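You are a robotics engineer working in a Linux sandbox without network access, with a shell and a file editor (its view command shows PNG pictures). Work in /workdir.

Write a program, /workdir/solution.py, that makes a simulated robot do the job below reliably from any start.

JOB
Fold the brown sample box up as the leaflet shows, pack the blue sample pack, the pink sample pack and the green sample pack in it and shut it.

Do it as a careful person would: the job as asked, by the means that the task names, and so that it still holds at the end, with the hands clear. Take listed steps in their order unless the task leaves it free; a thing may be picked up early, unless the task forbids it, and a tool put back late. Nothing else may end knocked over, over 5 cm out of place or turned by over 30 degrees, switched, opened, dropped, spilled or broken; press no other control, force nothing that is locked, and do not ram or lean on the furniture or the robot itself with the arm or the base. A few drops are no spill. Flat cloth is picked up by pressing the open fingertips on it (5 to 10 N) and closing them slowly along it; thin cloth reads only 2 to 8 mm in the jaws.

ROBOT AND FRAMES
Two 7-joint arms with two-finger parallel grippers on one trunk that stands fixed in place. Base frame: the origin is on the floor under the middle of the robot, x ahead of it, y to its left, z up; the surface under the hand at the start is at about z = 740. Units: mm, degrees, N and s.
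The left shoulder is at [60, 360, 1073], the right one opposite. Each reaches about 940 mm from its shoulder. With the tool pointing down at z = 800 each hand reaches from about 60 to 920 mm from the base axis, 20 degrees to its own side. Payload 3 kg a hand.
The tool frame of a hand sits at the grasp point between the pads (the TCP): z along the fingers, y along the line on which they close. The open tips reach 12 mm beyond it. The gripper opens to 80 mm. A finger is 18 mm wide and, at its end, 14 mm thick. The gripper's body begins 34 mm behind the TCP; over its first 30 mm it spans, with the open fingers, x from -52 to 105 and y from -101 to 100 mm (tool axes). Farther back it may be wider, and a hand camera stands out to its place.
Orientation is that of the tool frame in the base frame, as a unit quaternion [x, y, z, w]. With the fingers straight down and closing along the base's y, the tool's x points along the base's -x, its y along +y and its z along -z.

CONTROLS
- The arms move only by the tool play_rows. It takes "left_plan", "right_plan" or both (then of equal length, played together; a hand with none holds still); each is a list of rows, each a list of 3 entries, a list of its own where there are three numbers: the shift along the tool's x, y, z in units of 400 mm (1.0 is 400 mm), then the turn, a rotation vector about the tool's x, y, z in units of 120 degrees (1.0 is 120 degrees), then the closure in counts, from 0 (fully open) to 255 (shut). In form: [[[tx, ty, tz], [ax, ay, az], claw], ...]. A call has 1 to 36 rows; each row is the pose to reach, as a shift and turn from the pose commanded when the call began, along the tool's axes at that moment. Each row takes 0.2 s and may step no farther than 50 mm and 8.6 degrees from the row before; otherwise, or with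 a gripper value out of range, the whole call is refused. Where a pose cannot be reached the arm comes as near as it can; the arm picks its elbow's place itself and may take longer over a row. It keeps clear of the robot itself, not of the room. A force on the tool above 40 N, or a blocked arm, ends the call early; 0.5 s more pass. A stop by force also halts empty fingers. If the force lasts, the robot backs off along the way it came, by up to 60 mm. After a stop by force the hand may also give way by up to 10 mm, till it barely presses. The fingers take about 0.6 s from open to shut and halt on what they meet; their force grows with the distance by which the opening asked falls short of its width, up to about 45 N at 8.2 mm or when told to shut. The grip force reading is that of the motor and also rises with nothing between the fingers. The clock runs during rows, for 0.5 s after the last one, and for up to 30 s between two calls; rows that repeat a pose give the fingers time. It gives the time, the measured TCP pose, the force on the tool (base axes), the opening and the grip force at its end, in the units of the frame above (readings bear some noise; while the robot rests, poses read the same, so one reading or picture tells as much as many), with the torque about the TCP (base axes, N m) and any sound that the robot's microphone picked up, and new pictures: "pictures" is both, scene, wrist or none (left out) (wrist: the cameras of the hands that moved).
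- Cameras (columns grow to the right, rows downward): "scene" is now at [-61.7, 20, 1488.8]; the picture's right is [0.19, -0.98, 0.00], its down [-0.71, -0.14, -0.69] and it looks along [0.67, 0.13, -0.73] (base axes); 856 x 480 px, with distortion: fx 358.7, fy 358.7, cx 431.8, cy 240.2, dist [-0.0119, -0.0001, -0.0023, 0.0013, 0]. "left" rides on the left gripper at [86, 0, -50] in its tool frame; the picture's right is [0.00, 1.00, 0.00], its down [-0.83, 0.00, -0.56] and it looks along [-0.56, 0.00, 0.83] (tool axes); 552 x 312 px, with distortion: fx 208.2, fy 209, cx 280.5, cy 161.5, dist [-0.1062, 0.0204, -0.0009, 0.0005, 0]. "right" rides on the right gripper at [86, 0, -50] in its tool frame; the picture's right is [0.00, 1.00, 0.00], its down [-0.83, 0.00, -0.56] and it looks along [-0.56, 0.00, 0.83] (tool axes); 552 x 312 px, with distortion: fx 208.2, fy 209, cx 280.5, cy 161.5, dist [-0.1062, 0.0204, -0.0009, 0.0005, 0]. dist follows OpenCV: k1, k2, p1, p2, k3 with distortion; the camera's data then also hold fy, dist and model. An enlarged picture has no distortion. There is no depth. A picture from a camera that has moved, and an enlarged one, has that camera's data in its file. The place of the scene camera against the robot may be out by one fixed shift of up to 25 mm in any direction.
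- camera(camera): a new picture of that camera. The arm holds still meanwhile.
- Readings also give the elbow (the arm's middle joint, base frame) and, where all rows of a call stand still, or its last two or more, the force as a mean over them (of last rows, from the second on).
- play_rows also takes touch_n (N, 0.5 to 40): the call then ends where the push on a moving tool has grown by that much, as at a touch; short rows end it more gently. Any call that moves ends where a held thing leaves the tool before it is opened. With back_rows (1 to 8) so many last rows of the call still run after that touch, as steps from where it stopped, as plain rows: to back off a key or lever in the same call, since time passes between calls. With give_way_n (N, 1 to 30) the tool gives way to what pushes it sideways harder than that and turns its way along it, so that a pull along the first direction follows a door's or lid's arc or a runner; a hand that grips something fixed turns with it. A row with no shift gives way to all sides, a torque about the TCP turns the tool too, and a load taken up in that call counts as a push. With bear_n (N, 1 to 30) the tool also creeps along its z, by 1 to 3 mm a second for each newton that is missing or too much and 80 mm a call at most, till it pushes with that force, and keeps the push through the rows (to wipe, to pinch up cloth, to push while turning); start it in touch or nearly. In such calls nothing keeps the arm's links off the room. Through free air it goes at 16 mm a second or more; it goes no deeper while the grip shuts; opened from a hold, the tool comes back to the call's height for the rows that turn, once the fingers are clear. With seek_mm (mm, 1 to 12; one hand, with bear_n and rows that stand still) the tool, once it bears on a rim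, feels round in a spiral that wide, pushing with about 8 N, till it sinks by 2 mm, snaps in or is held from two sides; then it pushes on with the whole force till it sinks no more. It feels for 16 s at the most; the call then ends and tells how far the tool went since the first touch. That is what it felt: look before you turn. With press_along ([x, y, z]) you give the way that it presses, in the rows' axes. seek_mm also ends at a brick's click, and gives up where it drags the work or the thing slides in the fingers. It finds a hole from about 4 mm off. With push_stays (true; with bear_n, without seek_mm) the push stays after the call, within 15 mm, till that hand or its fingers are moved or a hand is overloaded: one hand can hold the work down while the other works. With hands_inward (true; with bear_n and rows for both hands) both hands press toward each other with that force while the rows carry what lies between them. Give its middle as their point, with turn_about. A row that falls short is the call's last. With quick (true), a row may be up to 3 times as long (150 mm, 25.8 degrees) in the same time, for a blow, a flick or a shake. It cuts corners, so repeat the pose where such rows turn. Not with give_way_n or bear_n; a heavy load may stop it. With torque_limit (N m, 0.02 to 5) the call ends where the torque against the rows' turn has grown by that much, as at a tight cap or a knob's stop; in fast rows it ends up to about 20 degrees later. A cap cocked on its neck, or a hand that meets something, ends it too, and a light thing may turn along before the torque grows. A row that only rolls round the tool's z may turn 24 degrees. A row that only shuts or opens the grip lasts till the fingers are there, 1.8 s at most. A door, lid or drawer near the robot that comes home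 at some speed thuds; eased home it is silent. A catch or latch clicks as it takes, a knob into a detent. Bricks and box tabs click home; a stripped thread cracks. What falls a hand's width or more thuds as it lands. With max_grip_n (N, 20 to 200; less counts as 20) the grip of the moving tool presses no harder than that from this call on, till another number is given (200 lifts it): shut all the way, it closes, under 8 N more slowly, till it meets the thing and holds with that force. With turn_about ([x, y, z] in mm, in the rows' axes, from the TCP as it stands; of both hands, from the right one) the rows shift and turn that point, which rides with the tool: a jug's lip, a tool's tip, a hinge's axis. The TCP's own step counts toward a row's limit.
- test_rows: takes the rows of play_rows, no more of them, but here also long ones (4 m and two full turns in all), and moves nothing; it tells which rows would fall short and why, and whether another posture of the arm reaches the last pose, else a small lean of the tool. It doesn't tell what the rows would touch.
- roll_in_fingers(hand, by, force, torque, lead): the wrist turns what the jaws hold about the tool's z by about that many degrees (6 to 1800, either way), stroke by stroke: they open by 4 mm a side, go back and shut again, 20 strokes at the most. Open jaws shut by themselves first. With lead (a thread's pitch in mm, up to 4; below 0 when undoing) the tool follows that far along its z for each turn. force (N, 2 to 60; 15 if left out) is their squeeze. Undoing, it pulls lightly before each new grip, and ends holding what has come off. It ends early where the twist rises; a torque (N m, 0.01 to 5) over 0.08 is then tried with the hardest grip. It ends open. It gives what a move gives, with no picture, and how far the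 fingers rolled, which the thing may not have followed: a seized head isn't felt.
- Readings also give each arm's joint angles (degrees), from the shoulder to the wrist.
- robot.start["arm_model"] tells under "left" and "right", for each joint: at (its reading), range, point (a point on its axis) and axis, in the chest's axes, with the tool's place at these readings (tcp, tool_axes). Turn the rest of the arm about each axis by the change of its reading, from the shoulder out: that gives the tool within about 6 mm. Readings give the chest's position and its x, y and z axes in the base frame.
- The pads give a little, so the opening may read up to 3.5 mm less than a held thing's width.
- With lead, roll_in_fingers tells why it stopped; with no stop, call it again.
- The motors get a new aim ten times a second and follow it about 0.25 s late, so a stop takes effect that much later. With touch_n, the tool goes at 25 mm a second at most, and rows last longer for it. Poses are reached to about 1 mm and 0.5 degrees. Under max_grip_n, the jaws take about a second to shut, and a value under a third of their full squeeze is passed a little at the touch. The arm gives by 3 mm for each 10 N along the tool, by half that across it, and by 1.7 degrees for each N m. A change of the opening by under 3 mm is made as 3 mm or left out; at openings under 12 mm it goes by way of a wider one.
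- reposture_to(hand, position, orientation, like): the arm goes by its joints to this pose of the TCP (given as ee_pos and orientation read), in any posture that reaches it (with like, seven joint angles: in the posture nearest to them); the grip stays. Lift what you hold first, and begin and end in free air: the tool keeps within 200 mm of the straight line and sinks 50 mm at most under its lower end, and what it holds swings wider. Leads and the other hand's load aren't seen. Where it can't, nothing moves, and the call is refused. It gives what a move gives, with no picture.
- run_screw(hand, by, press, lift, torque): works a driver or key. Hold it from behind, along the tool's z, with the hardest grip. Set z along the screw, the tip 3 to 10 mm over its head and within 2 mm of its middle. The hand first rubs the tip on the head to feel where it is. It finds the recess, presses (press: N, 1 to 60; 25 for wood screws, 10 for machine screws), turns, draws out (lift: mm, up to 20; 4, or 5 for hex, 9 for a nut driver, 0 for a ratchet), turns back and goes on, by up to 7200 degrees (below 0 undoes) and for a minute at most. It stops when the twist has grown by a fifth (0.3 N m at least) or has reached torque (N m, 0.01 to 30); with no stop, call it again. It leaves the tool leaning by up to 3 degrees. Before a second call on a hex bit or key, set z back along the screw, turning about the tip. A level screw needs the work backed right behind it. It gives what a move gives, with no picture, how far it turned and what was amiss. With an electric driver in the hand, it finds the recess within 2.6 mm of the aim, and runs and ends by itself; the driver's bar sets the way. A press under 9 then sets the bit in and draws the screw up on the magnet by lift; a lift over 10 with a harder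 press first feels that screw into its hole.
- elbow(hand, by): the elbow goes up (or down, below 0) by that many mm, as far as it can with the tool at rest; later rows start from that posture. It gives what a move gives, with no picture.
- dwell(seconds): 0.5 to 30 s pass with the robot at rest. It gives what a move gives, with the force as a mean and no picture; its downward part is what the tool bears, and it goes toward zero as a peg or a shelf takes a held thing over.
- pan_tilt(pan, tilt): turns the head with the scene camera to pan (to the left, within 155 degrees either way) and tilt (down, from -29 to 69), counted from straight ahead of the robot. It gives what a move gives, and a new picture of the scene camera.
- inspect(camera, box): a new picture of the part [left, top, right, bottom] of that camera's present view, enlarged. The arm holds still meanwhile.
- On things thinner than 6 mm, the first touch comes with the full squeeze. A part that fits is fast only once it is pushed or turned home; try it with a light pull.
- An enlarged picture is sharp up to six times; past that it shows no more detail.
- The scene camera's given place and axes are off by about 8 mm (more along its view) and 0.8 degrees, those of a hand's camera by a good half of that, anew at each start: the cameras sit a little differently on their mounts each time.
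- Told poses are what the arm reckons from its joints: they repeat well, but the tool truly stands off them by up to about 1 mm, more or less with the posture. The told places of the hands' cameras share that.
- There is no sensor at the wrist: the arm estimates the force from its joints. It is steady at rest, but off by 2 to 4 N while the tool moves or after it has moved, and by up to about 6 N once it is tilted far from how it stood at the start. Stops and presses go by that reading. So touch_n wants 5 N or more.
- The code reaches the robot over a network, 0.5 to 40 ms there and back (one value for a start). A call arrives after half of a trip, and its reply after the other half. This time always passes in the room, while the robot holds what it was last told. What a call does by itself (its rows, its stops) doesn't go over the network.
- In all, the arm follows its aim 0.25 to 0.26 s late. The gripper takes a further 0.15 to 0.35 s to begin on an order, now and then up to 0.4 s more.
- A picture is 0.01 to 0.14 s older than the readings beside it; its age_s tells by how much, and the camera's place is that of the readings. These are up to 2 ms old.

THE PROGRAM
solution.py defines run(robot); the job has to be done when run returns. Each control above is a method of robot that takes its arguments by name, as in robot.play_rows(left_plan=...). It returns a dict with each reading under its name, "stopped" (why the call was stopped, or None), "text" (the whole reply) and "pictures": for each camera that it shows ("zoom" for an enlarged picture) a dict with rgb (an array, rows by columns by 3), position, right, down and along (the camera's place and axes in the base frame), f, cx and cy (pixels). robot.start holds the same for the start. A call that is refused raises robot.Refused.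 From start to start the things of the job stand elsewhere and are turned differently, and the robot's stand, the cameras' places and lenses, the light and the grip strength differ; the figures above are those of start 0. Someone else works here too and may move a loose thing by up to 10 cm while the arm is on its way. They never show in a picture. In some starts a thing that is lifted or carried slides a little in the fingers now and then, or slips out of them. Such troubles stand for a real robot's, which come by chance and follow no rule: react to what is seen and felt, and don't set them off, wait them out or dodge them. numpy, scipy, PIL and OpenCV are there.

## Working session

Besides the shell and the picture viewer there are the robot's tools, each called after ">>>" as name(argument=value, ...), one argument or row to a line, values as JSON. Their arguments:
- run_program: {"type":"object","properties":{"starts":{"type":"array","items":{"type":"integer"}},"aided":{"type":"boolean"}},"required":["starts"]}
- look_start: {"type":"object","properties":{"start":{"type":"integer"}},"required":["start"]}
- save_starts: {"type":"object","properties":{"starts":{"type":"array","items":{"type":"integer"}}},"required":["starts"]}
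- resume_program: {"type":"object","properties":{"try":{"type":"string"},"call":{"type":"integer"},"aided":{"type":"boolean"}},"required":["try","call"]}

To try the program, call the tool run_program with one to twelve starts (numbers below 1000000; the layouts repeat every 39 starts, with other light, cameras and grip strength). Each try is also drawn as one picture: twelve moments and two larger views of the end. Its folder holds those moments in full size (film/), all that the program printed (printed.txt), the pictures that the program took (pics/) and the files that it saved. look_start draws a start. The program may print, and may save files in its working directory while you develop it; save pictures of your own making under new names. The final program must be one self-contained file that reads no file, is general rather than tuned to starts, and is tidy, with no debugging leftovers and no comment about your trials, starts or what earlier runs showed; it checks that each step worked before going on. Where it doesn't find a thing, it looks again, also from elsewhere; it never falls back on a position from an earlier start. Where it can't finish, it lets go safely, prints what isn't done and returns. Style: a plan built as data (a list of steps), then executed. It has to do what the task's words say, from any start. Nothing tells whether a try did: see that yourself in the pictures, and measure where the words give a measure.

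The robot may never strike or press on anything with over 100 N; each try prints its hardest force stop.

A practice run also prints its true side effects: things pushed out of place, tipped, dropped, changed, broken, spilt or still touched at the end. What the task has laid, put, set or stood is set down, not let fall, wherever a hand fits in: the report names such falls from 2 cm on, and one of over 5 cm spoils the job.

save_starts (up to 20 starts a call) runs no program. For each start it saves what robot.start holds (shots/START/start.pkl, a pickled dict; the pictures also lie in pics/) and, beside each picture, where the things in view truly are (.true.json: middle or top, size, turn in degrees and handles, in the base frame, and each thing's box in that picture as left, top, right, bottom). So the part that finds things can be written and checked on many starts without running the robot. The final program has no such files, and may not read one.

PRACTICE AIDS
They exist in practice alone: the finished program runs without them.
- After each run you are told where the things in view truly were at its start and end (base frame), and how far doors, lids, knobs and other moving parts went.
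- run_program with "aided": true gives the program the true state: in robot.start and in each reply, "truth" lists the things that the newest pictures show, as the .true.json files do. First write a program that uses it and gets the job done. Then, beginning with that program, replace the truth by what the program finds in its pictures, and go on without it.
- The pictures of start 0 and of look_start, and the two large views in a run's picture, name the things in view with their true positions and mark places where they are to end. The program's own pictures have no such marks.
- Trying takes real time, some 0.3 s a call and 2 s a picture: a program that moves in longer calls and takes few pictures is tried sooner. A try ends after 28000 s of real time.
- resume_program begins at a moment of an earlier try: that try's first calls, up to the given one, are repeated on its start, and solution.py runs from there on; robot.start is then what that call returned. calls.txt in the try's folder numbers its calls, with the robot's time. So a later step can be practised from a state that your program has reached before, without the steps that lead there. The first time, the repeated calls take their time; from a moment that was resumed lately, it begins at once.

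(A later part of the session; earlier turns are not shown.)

```bash
cd /workdir && sed -n 440,880p src/c_job.py
```

```text
            path = [leading_back(on_inner_wall(*point), 20) for point in course] + over_the_top
        else:
            outer_face = [vec(-END_Y - 2, 0) + 41 * heading(180 - a) for a in sweep(start - 14, 90, 8)]
            path = [jaws(point, 20, 70, -1) for point in outer_face]
            path += [jaws(outer_face[-1], 20, gap, -1) for gap in (62, 53, 44, 44)]
        path += [jaws(vec(-83.5, z), lean, gap, -1) for z, lean, gap in (
            (35, 17, 44), (33, 13, 44), (31, 10, 41), (28, 7, 37), (26, 5, 33), (24, 2, 29), (23, 0, 25),
            (22, 0, 21), (21, 0, 17), (21, 0, 13))]
        self.approach({'right': side_grip(30).raised(40), 'left': path[0].raised(50)}, 150)
        arms.move({'right': [side_grip(30)], 'left': path[:1]}, step=15)
        arms.grip('right', 0)
        free, arms.holder = arms.force('left'), 'right'
        arms.go('right', side_grip(0, 3))
        arms.go('left', *path[1:], step=8)
        # Where the tabs scrape on the floor, a firm squeeze lifts them.  After that the jaws only
        # guide the inner wall: squeezed, it could not slide down.
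        upright = partial(jaws, vec(-78.3, 20), 0)
        arms.go('left', *[upright(8.5)] * 4)
        for _ in range(4):
            if arms.width('left') < 10.3:
                break
            for gap in (0, 20, 8.5):
                arms.go('left', *[upright(gap)] * 4)
        clicks = arms.clicks
        arms.go('left', jaws(vec(-78.3, 4), 0, 8.5), step=4)
        arms.bear('left', 26, free)
        for _ in range(2):
            if arms.clicks < clicks + 2:
                arms.go('left', *[arms.aim['left']] * 18, bear_n=30)
        arms.go('left', *[arms.aim['left'].opened(16)] * 18, bear_n=30)
        arms.go('left', arms.aim['left'].raised(17), step=3)
        arms.grip('left', 40)
        arms.go('left', arms.aim['left'].raised(65), step=15)
        arms.grip('right', 30)
        arms.go('right', arms.aim['right'].moved(box.R @ vec(0, 40, 70)))

    def seat_front_wall(self):
        arms, box = self.arms, self.eyes.box
        top = across(box, (-EAR_Y, WALL + CARD), 0, 0, 1, x=-10)
        self.approach({'left': top.raised(10)})
        self.hold_down('left', top, 22)
        arms.go('left', *[arms.aim['left']] * 18, bear_n=30)
        self.wall_seated = abs(arms.measured('left').p[2] - top.p[2]) < 3
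        arms.go('left', top.raised(30), step=5)

    def raise_back_wall(self):
        """The tray is tipped a little, so that a finger gets under the flap's edge and swings the lid up."""
        def pinch(tip, gap, up=0):
            point = vec(-END_Y, 0) + 3.4 * heading(tip) + (28 + up) * heading(tip + 90)
            return across(box, point, -tip, gap, -1)

        def finger(angle, overlap, tip=0):
            """The camera has to be on top, which takes the wrist near the end of its range."""
            edge = vec(-END_Y, 0) + 2 * END_Y * heading(tip) + (WALL + LID + FLAP) * heading(angle)
            pose = poking(box, edge - overlap * heading(max(angle, 50)), 40, 1, 1)
            return pose._replace(R=pose.R @ turn(UP, -13))

        arms, box = self.arms, self.eyes.box
        aside = box.R @ vec(0, 70, 0)
        self.approach({'left': pinch(0, 30).raised(40), 'right': finger(8, 36, 10).moved(aside)})
        arms.go('left', pinch(0, 30), step=15)
        arms.grip('left', 0)
        arms.holder, self.wall_seated = 'left', False
        arms.go('left', pinch(10, 0, 1))
        arms.go('right', finger(8, 36, 10), step=10)
        # The finger draws back as it lifts: pushed edgewise, the lid would buckle at its own crease.
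        course = ((11, 35, 10), (14, 31, 6), (17, 27, 3), (20, 23, 0))
        arms.move({'left': [pinch(tip, 0, tip / 10) for _, _, tip in course],
                   'right': [finger(*c) for c in course]}, step=8)
        arms.go('right', *[finger(a, np.interp(a, (20, 50), (23, 16))) for a in sweep(25, 93, 5)], step=20)
        arms.wait(3)
        arms.go('right', *[finger(a, 16) for a in sweep(88, 25, 9)], finger(25, 16).moved(aside), step=30)
        arms.grip('left', 30)
        arms.go('left', pinch(0, 30, 60))

    def level_tray(self):
        """Takes the tipped tray by its front wall and sets it down."""
        def pinch(tip, gap, up=0):
            point = vec(END_Y, 0) + (END_Y + EAR_Y) * heading(180 - tip) + (28 + up) * heading(90 - tip)
            return across(self.eyes.box, point, tip, gap, -1)

        arms, tip = self.arms, self.eyes.angles['floor']
        self.approach({'left': pinch(tip, 36, 40)})
        arms.go('left', pinch(tip, 36), step=15)
        arms.grip('left', 0)
        arms.go('left', *[pinch(a, 0) for a in sweep(tip, 6, 4)])
        arms.feel('left', pinch(0, 0, -8), 6)
        arms.grip('left', 30)
        arms.go('left', pinch(0, 30, 60))

    # ---- packing

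    def obstacles(self, colour, height):
        """The panels and the other packs that rise more than so far over this pack's underside."""
        eyes = self.eyes
        bodies = solids(placed_panels(eyes.box, eyes.angles))
        bodies += [pack.corners() for c, pack in eyes.packs.items() if c != colour]
        return [body for body in bodies if body[:, 2].max() > TABLE + eyes.packs[colour].underside + height]

    def room_for_jaws(self, colour, shift=0):
        """Further up, where the walls can meet them, the fingers are thicker than at their tips."""
        jaws = jaws_round(self.eyes.packs[colour]) + shift
        return min([np.inf] + [clearance(jaws, body) - thicker for height, thicker in ((GRIP_HEIGHT, 0), (35, 12))
                               for body in self.obstacles(colour, height)])

    def drag_pack(self, colour, shift):
        """A fingertip rests lightly on the pack and takes it along; the hand leans where it has to."""
        arms, pack = self.arms, self.eyes.packs[colour]
        camera, lean, angle = (-1, 0), (0, 0), 0
        if not in_upright_reach(pack.origin):
            too_far = np.sign(reach('left', pack.origin) - np.mean(UPRIGHT_REACH))
            lean = unit(SHOULDER['left'] - pack.origin[:2]) * too_far
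            camera, angle = -lean, 35
        touch = pressing(Frame(pack.x, pack.y, 0), 6 * unit(shift)[:2], camera, lean, angle, pack.underside + PACK[2])
        arms.travel({'left': touch.raised(10)})
        if not arms.feel('left', touch.raised(-4), 5):
            raise Trouble(f'the {colour} pack is not where it was seen')
        arms.go('left', arms.aim['left'].raised(-1.5))
        arms.go('left', arms.aim['left'].moved(shift), step=5)
        arms.go('left', arms.aim['left'].raised(10), step=4)
        arms.go('left', arms.aim['left'].raised(50))

    def make_way(self, colour):
        """Lays aside the nearest loose pack that can be gripped where it is."""
        packs = self.eyes.packs
        loose = [c for c in COLOURS if c != colour and self.off_the_tray(c)
                 and in_upright_reach(packs[c].origin) and self.room_for_jaws(c) > 0]
        if not loose:
            raise Trouble(f'the {colour} pack is hemmed in')
        self.lay_aside(min(loose, key=lambda c: packs[c].distance(packs[colour])))

    def draw_clear(self, colour):
        """Drags the pack by the shortest free way to where an upright hand has room to grip it."""
        def shifts(step, turn_by):
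            around = (vec(*heading(a), 0) * way for way in range(15, 300, step) for a in range(0, 360, turn_by))
            return [shift for shift in around if self.eyes.on_table(pack.origin + shift, 45)]

        def free(a, b, margin):
            swept = np.concatenate([footprint(pack) + a + (b - a) * share for share in (0.2, 1)])
            return all(clearance(swept, body) > min(room, margin) - 1 for body, room in bodies)

        pack = self.eyes.packs[colour]
        bodies = [(body, clearance(footprint(pack), body)) for body in self.obstacles(colour, 1)]
        goals = [shift for shift in shifts(10, 10)
                 if in_upright_reach(pack.origin + shift, 30) and self.room_for_jaws(colour, shift) > 4]
        straight = (goal for goal in goals if free(0, goal, 4))
        corners = (shift for shift in shifts(30, 15)[::-1]
                   if reach('left', pack.origin + shift) < reach('left', pack.origin) and free(0, shift, 10)
                   and any(free(shift, goal, 10) for goal in goals[::3]))
        shift = next(chain(straight, corners), None)
        if shift is None:
            self.make_way(colour)
        else:
            self.drag_pack(colour, shift)
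        self.arms.park()
        self.eyes.look()

    def hover_over(self, colour):
        """Comes down over the pack, and follows it if it is moved meanwhile."""
        pack, height = self.eyes.packs[colour], 70
        for _ in range(6):
            self.arms.travel({'left': grasp(pack, 60).raised(height)}, 0)
            last, pack = pack, self.eyes.pack_below('left', colour)
            steady = pack.distance(last) < (15 if height == 70 else 5)
            if steady and height < 70:
                return pack
            height = 45 if steady else 70
        raise Trouble(f'the {colour} pack does not keep still')

    def pick(self, colour):
        for _ in range(3):
            if not in_upright_reach(self.eyes.packs[colour].origin):
                self.draw_clear(colour)
        arms, pack = self.arms, self.hover_over(colour)
        if self.room_for_jaws(colour) < -1:
            self.draw_clear(colour)
            pack = self.hover_over(colour)
        pose = grasp(pack, np.clip(50 + 2 * self.room_for_jaws(colour), 48, 62))
        arms.go('left', pose.raised(45), pose.raised(18), step=20)
        if arms.feel('left', pose, 8):
            raise Trouble(f'the fingers met something beside the {colour} pack')
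        arms.grip('left', 0, max_grip_n=25)
        self.check_grip(colour)

    def check_grip(self, colour):
        if abs(self.arms.width('left') - PACK[1]) > 6:
            raise Trouble(f'the {colour} pack is not in the fingers')

    def carry(self, goal, sag):
        """Takes the held pack to above goal, just over the other packs and, near the box, over its walls."""
        def at(pose, height):
            return pose._replace(p=vec(*pose.p[:2], TABLE + sag + height + GRIP_HEIGHT + TIP))

        tray = self.eyes.box.to_base([(x, y, 0) for x in (-140, 140) for y in (-85, 320)])
        poses = self.arms.crossing('left', goal, goal.p[2], 16)
        heights = [np.interp(clearance(pose.p[None], tray), (62, 100), (WALL + 10, PACK[2] + 8)) for pose in poses]
        self.arms.go('left', *map(at, poses, heights), at(goal, min(heights[-1], WALL + 1)))

    def lower(self, colour, place):
        """Brings the held pack down at place; tells whether it got there.  One that leant is pressed level."""
        arms, pose, sag = self.arms, grasp(place, 0), self.eyes.packs[colour].underside
        self.carry(pose, sag)
        self.check_grip(colour)
        held = self.eyes.pack_in_hand('left', colour)
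        pose = pose.moved(-pose.R[:, 0] * (pose.R[:, 0] @ (held.origin - arms.measured('left').p)))
        arms.go('left', pose._replace(p=vec(*pose.p[:2], arms.aim['left'].p[2])))
        arms.feel('left', pose.raised(-2), 7)
        if sag > 2 * CARD and (arms.measured('left').p - pose.p)[2] > 5:
            arms.feel('left', pose.raised(-2), 14)
        return (arms.measured('left').p - pose.p)[2] < 14

    def put(self, colour, place):
        """Sets the held pack down at place or, if something is in the way there, back where it was."""
        arms, arrived = self.arms, self.lower(colour, place)
        if not arrived:
            self.lower(colour, self.eyes.packs[colour])
        arms.grip('left', PACK[1] + 4.5, max_grip_n=200)
        arms.go('left', arms.aim['left'].raised(25), step=8)
        arms.go('left', arms.aim['left'].raised(45))
        if not arrived:
            raise Trouble(f'the {colour} pack met something on its way down')

    def pack(self, colour, x):
        self.pick(colour)
        box = self.eyes.box
        self.put(colour, Pack(*box.to_base((x, 4, 0))[:2], box.yaw + 90, CARD))

    def push_packs_over(self):
        """Slides the first two packs toward the far side, which leaves room for the third."""
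        def finger(x):
            return box.tool(vec(x + HALF_PAD, y, 9), -UP, vec(1, 0, 0))

        box = self.eyes.box
        x, y, _ = self.place_of('pink')
        self.approach({'left': finger(x + PACK[1] / 2 + 7).raised(55)})
        if self.arms.feel('left', finger(x + PACK[1] / 2 + 7), 8):
            raise Trouble('the fingers met something beside the pink pack')
        self.arms.go('left', finger(2), step=5)
        self.arms.go('left', finger(9), finger(9).raised(70), step=20)

    def packs_under_the_wings(self):
        return [colour for colour in COLOURS if abs(self.place_of(colour)[0]) > 56]

    def centre_pack(self):
        colour = max(COLOURS, key=lambda c: abs(self.place_of(c)[0]))
        x = self.place_of(colour)[0]
        self.drag_pack(colour, self.eyes.box.R @ vec(np.sign(x) * 48 - x, 0, 0))

    # ---- shutting

    def shut_lid(self):
        """The right hand swings the lid over while the left one guides the flap in."""
        def push(wall, lid, lean, along):
            return poking(box, on_lid(wall, lid, along), lean, -1, 1 if wall + lid < 180 - lean else -1)

        def straddle(lid, gap=60):
            """One finger behind the back wall, the other one on the lid."""
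            behind = vec(END_Y + 1, 39)
            offset, along = on_lid(90, lid, 0) - behind, heading(90 + lid)
            reach_on = -offset @ along + np.sqrt((offset @ along) ** 2 - offset @ offset + gap ** 2)
            chord = offset + reach_on * along
            return across(box, behind + chord / 2, np.degrees(np.arctan2(chord[1], -chord[0])), gap, -1)

        def spread(along, lean, gap):
            """The leading finger keeps the lid bent over while the other one passes above the crease."""
            return across(box, on_lid(90, 48, along) + (FINGER + gap / 2) * heading(-lean), lean, gap, -1)

        def guide(lid, flap, out=CARD / 2):
            return poking(box, on_flap(lid, flap, 23, out), -20, 1, -1)

        arms, box, wall, bent = self.arms, self.eyes.box, self.eyes.angles['back wall'], self.eyes.angles['lid']
        if bent < 30:
            swing = [push(a, 0, 40, 130) for a in sweep(max(wall - 18, 5), 90, 10)]
            swing += [push(90, lid, 45, 130 - lid) for lid in (10, 20, 30)]
        else:
            # A lid that is bent already is pushed low down, or its wings would catch on the ears.
            swing = [push(a, bent + 6, 46, 32) for a in sweep(wall, 90, 8)]
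        hold = poking(box, (-83, 51), -40, 1, -0.6)
        self.approach({'left': hold.raised(8), 'right': swing[0].moved(box.R @ vec(0, 40, 0))}, 220)
        self.hold_down('left', hold.raised(1), 10)
        arms.go('right', *swing, push(90, 45, 45, 85), step=25)
        arms.go('right', across(box, on_lid(90, 45, 75), 45, 0, -1))
        course = ((89, 36, 30), (89, 28, 60), (80, 28, 76), (66, 28, 76), (66, 38, 76), (66, 45, 70))
        arms.go('right', *[spread(*c) for c in course], straddle(50), step=10)
        arms.go('left', hold.raised(10), poking(box, (-130, 75), -40, 1, -1), poking(box, (-130, 190), -20, 1, -1))
        arms.go('left', guide(50, 55, 20), guide(50, 62), step=20)
        course = ((55, 75), (62, 88), (68, 99), (74, 100), (79, 99))
        arms.move({'left': [guide(*c) for c in course], 'right': [straddle(c[0]) for c in course]}, step=6)
        arms.go('right', straddle(82), straddle(85), step=4)
        arms.go('left', poking(box, (-120, 90), -20, 1, -1))
        arms.go('right', *[straddle(lid) for lid in (90, 93, 96)], step=4)
        arms.park('left')
        off = straddle(92)
        arms.go('right', off.moved(-off.R[:, 2] * 8), off.moved(-off.R[:, 2] * 80), step=8)

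    # ---- checks

    def folded(self, least, *names):
        return all(self.eyes.angles[name] >= least for name in names)

    def is_shut(self):
        return self.eyes.angles['back wall'] + self.eyes.angles['lid'] > 175

    def place_of(self, colour):
        return self.eyes.box.to_local(self.eyes.packs[colour].origin)

    def off_the_tray(self, colour):
        return clearance(footprint(self.eyes.packs[colour]), footprint(self.eyes.box, 2 * SIDE_X, 2 * END_Y)) > 12

    def packed(self, colour, most):
        """The pack lies square in the tray, on the near side of those packed before it and short of x = most."""
        least = max([-75] + [self.place_of(c)[0] + PACK[1] - 7 for c in COLOURS[:COLOURS.index(colour)]])
        (x, y, _), askew = self.place_of(colour), wrap(self.eyes.packs[colour].yaw - self.eyes.box.yaw - 90, 180)
        return least < x < most and abs(y - 4) < 17 and abs(askew) < 12


# --------------------------------------------------------------------------------- the plan

# A step is done when its check holds; act(attempt) is tried until then, at most tries times.  Its
# shapes are angles at which it may leave panels; those that all of them name are measured after it.
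# Its needs are steps that set right whatever has been disturbed since.
Step = namedtuple('Step', 'what act check shapes tries needs', defaults=[(), 4, ()])

LATCHED = {'front wall': 90, 'wall top': 87, 'inner wall': 93, 'near side': 89, 'far side': 89,
           'near front ear': 90, 'far front ear': 90}
RESTING = [{'floor': 0, 'back wall': 35}, {'floor': 32, 'back wall': 0}]    # on its floor, or on its lid
PART_ROLLED = [{'front wall': 50, 'wall top': 41, 'inner wall': bend} for bend in (0, 63)]
LID_SHAPES = [{'back wall': wall, 'lid': lid, 'flap': flap}
              for wall, lid, flap in ((88, 93, 87), (48, 40, 58), (46, 22, 54))]


def make_plan(job):
    eyes = job.eyes

    def fold(what, act, names, usual, least):
        return Step(what, act, partial(job.folded, least, *names), [dict.fromkeys(names, usual)], 5)

    def crease(name, top, usual, least, dwell=4):
        def act(attempt):
            job.crease(name, top + min(4 * attempt, 11) * (eyes.angles[name] > 0.8 * usual), dwell, attempt)
        return fold(f'fold the {name} up', act, [name], usual, least)._replace(tries=12)

    def lid_crease(name, top, usual, least, dwell=4):
        return crease(name, top, usual, least, dwell)._replace(shapes=[{**rest, name: usual} for rest in RESTING])

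    def pack(colour, x, most, *needs):
        aside = Step(f'take the {colour} pack out again', lambda k: job.lay_aside(colour),
                     partial(job.off_the_tray, colour))
        return Step(f'pack the {colour} pack', lambda k: job.pack(colour, x), partial(job.packed, colour, most),
                    tries=8, needs=(aside, *needs))

    def clear(margin):
        return Step('clear the packs off the work place', lambda k: job.clear_packs(),
                    lambda: not job.packs_in_the_way(margin), tries=10)

    def slide(what, route, distance, angle):
        return Step(what, lambda k: job.slide_box(route()), lambda: eyes.box.near(route()[-1], distance, angle),
                    needs=(level,))

    def needing(needs, *steps):
        return [step._replace(needs=(*needs, *step.needs)) for step in steps]

    first, second = (panel(side * facing_side(eyes.box), 'side') for side in (1, -1))
    front_ears, back_ears = ([panel(side, f'{end} ear') for side in (1, -1)] for end in ('front', 'back'))
    level = Step('set the tray down', lambda k: job.level_tray(), lambda: not job.folded(10, 'floor'), RESTING)
    blue = pack('blue', -36, -29)
    room = Step('make room for the green pack', lambda k: job.push_packs_over(), lambda: job.place_of('pink')[0] < -14)
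    nearer = Step('bring the blank within reach', lambda k: job.drag_blank(), job.first_side_in_reach, tries=6)
    return [
        clear(8),
        *needing([clear(0), nearer], crease(first, 142, 78, 70)),
        *needing([clear(0)], slide('lay the blank square', job.blank_route, 10, 2.5)),
        *needing(
            [clear(-5), slide('put the blank back', job.blank_route, 30, 6)],
            crease(second, 142, 78, 70),
            fold('fold the front ears in', lambda k: job.fold_ears(-1, 68), front_ears, 78, 68),
            fold('fold the back ears in', lambda k: job.fold_ears(1, 60), back_ears, 78, 60),
            fold('lift the front wall', job.lift_front_wall, ['front wall'], 21, 14),
            Step('roll the inner wall over', lambda k: job.roll_front_wall(), partial(job.folded, 80, 'front wall'),
                 [LATCHED, *PART_ROLLED]),
            Step('click the tabs in', lambda k: job.seat_front_wall(), lambda: job.arms.clicks >= 2, tries=2),
            fold('press the back ears in', lambda k: job.press_back_ears(84), back_ears, 88, 84),
            fold('raise the back wall', lambda k: job.raise_back_wall(), ['back wall'], 36, 25),
            lid_crease('near wing', 161, 89, 84),
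            lid_crease('far wing', 160, 89, 84),
            lid_crease('flap', 102, 54, 45, 0.5)),
        level,
        slide('set the tray well on the table', lambda: [job.berth], 15, 4),
        *needing(
            [slide('put the tray back', lambda: [job.berth], 30, 6)],
            Step('press the tabs home', lambda k: job.seat_front_wall(), lambda: job.wall_seated),
            blue,
            pack('pink', 26, 40, blue),
            room,
            pack('green', 42, 75, room),
            Step('leave room for the wings', lambda k: job.centre_pack(), lambda: not job.packs_under_the_wings()),
            Step('shut the lid', lambda k: job.shut_lid(), job.is_shut, LID_SHAPES, 6)),
    ]


def carry_out(job, step):
    for attempt in range(step.tries):
        if step.check():
            return True
        for need in step.needs:
            carry_out(job, need)
        try:
            step.act(attempt)
            job.arms.park()
            job.trouble = ''
        except Trouble as trouble:
            job.trouble = str(trouble)
            print(f'{step.what}: {trouble}')
            job.arms.let_go()
        job.eyes.look(step.shapes)
    return step.check()


def run(robot):
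    job = Job(robot)
    try:
        job.look_round()
    except Trouble as trouble:
        print(f'Nothing is done: {trouble}')
        job.withdraw()
        return
    plan = make_plan(job)
    try:
        while plan and carry_out(job, plan[0]):
            plan.pop(0)
    except Trouble as trouble:
        print(trouble)
        job.withdraw()
    if plan:
        print('Not done:', '; '.join(step.what for step in plan))
```

View /workdir/runs/121_start4048/film.png

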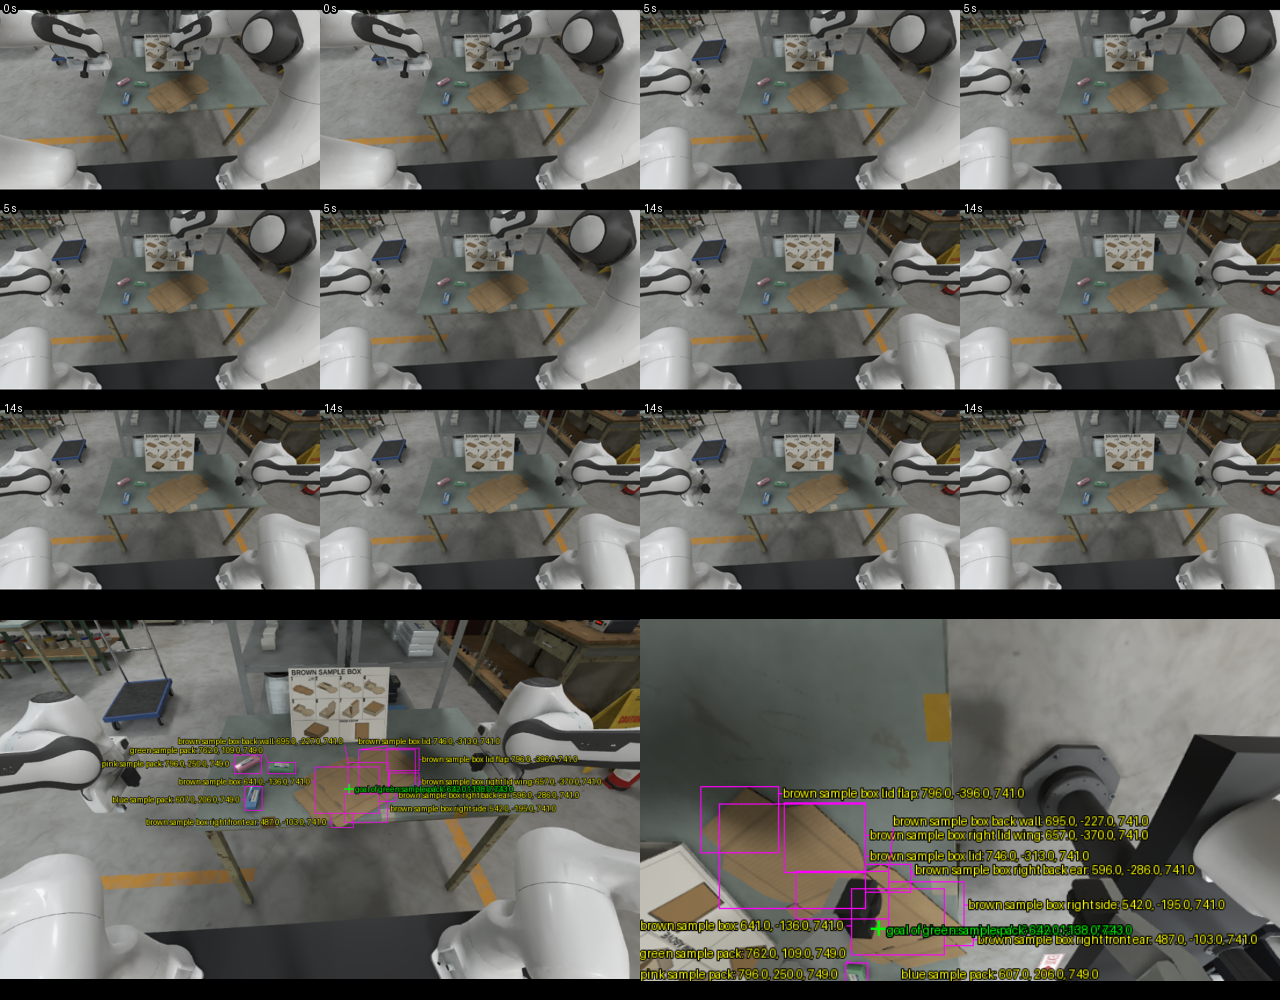

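View /workdir/runs/121_start4055/film.png

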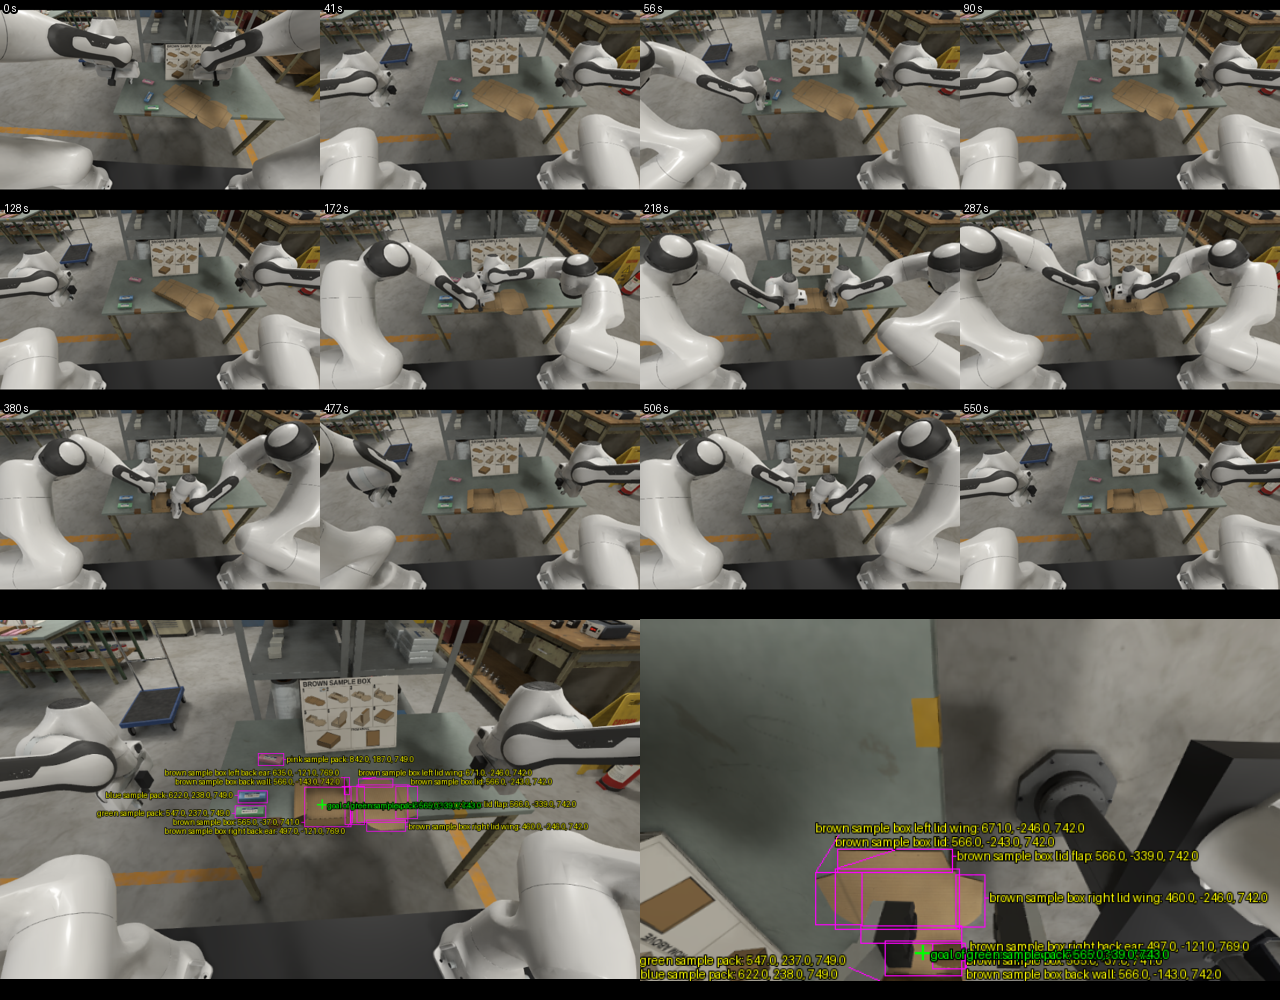

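```bash
cd /workdir && ls runs/121_start4055/pics | grep png | tr '\n' ' '; echo; grep -n -v play_rows runs/121_start4055/calls.txt | tail -40; ls dev; cat dev/ends.py
```

```text
000_left.png 000_right.png 000_scene.png 004_scene.png 005_zoom.png 008_right.png 012_right.png 015_right.png 021_left.png 024_left.png 027_zoom.png 028_scene.png 029_scene.png 030_zoom.png 032_left.png 035_left.png 041_left.png 050_scene.png 051_zoom.png 053_left.png 056_left.png 062_left.png 071_scene.png 072_zoom.png 074_zoom.png 095_scene.png 096_zoom.png 098_zoom.png 107_scene.png 108_zoom.png 110_zoom.png 127_scene.png 128_zoom.png 130_zoom.png 153_scene.png 154_zoom.png 156_zoom.png 178_scene.png 179_zoom.png 181_zoom.png 192_scene.png 193_zoom.png 195_zoom.png 229_scene.png 230_zoom.png 232_zoom.png 266_scene.png 267_zoom.png 269_zoom.png 294_scene.png 295_zoom.png 297_zoom.png 331_scene.png 332_zoom.png 
79:79 127.6 s camera
80:80 128.4 s inspect
82:82 132.4 s inspect
89:89 144.1 s camera
90:90 144.4 s inspect
92:92 148.9 s inspect
102:102 172.2 s dwell
106:106 179.0 s camera
107:107 179.7 s inspect
109:109 184.1 s inspect
116:116 197.6 s dwell
123:123 215.6 s dwell
128:128 225.7 s reposture_to
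129:129 225.7 s camera
130:130 226.5 s inspect
132:132 230.7 s inspect
139:139 244.6 s dwell
146:146 262.6 s dwell
151:151 271.4 s camera
152:152 272.1 s inspect
154:154 276.9 s inspect
164:164 293.9 s camera
165:165 294.5 s inspect
167:167 298.9 s inspect
196:196 359.2 s reposture_to
197:197 360.2 s reposture_to
198:198 360.2 s camera
199:199 361.5 s inspect
201:201 367.5 s inspect
231:231 427.6 s reposture_to
232:232 427.6 s camera
233:233 429.1 s inspect
235:235 434.6 s inspect
257:257 480.1 s reposture_to
258:258 480.1 s camera
259:259 481.4 s inspect
261:261 486.8 s inspect
292:292 548.8 s reposture_to
293:293 548.8 s camera
294:294 550.1 s inspect
col.py
e1.py
e10.py
e11.py
e12.py
e13.py
e14.py
e15.py
e16.py
e17.py
e18.py
e19.py
e2.py
e20.py
e21.py
e22.py
e23.py
e24.py
e25.py
e26.py
e27.py
e28.py
e29.py
e3.py
e30.py
e31.py
e32.py
e33.py
e34.py
e4.py
e5.py
e6.py
e7.py
e8.py
e9.py
ends.py
lay.pkl
lay.py
lg.py
lib0.py
lib1.py
lib2.py
logi.py
off.py
rep.py
short.sh
t1.py
v1.py
v10.py
v11.py
v2.py
v3.py
v4.py
v5.py
v6.py
v7.py
v8.py
v9.py
x1.py
x2.py
x3.py
x4.py
x5.py
x6.py
x_bite.py
x_seat.py
xh.py
import cv2,numpy as np,glob,sys
ims=[]
for d in sorted(glob.glob(f'runs/{int(sys.argv[1]):03d}_*')):
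    f=sorted(glob.glob(d+'/pics/*_zoom.png'))[-1]
    im=cv2.resize(cv2.imread(f),(480,270),interpolation=cv2.INTER_AREA)
    im=cv2.convertScaleAbs(im,alpha=min(2,115/im.mean()) if im.mean()<115 else 1)
    cv2.putText(im,d.split('start')[1],(3,16),0,.6,(0,255,255),2); ims.append(im)
while len(ims)%3: ims.append(ims[0]*0)
cv2.imwrite('m.png',np.vstack([np.hstack(ims[i:i+3]) for i in range(0,len(ims),3)]))
```

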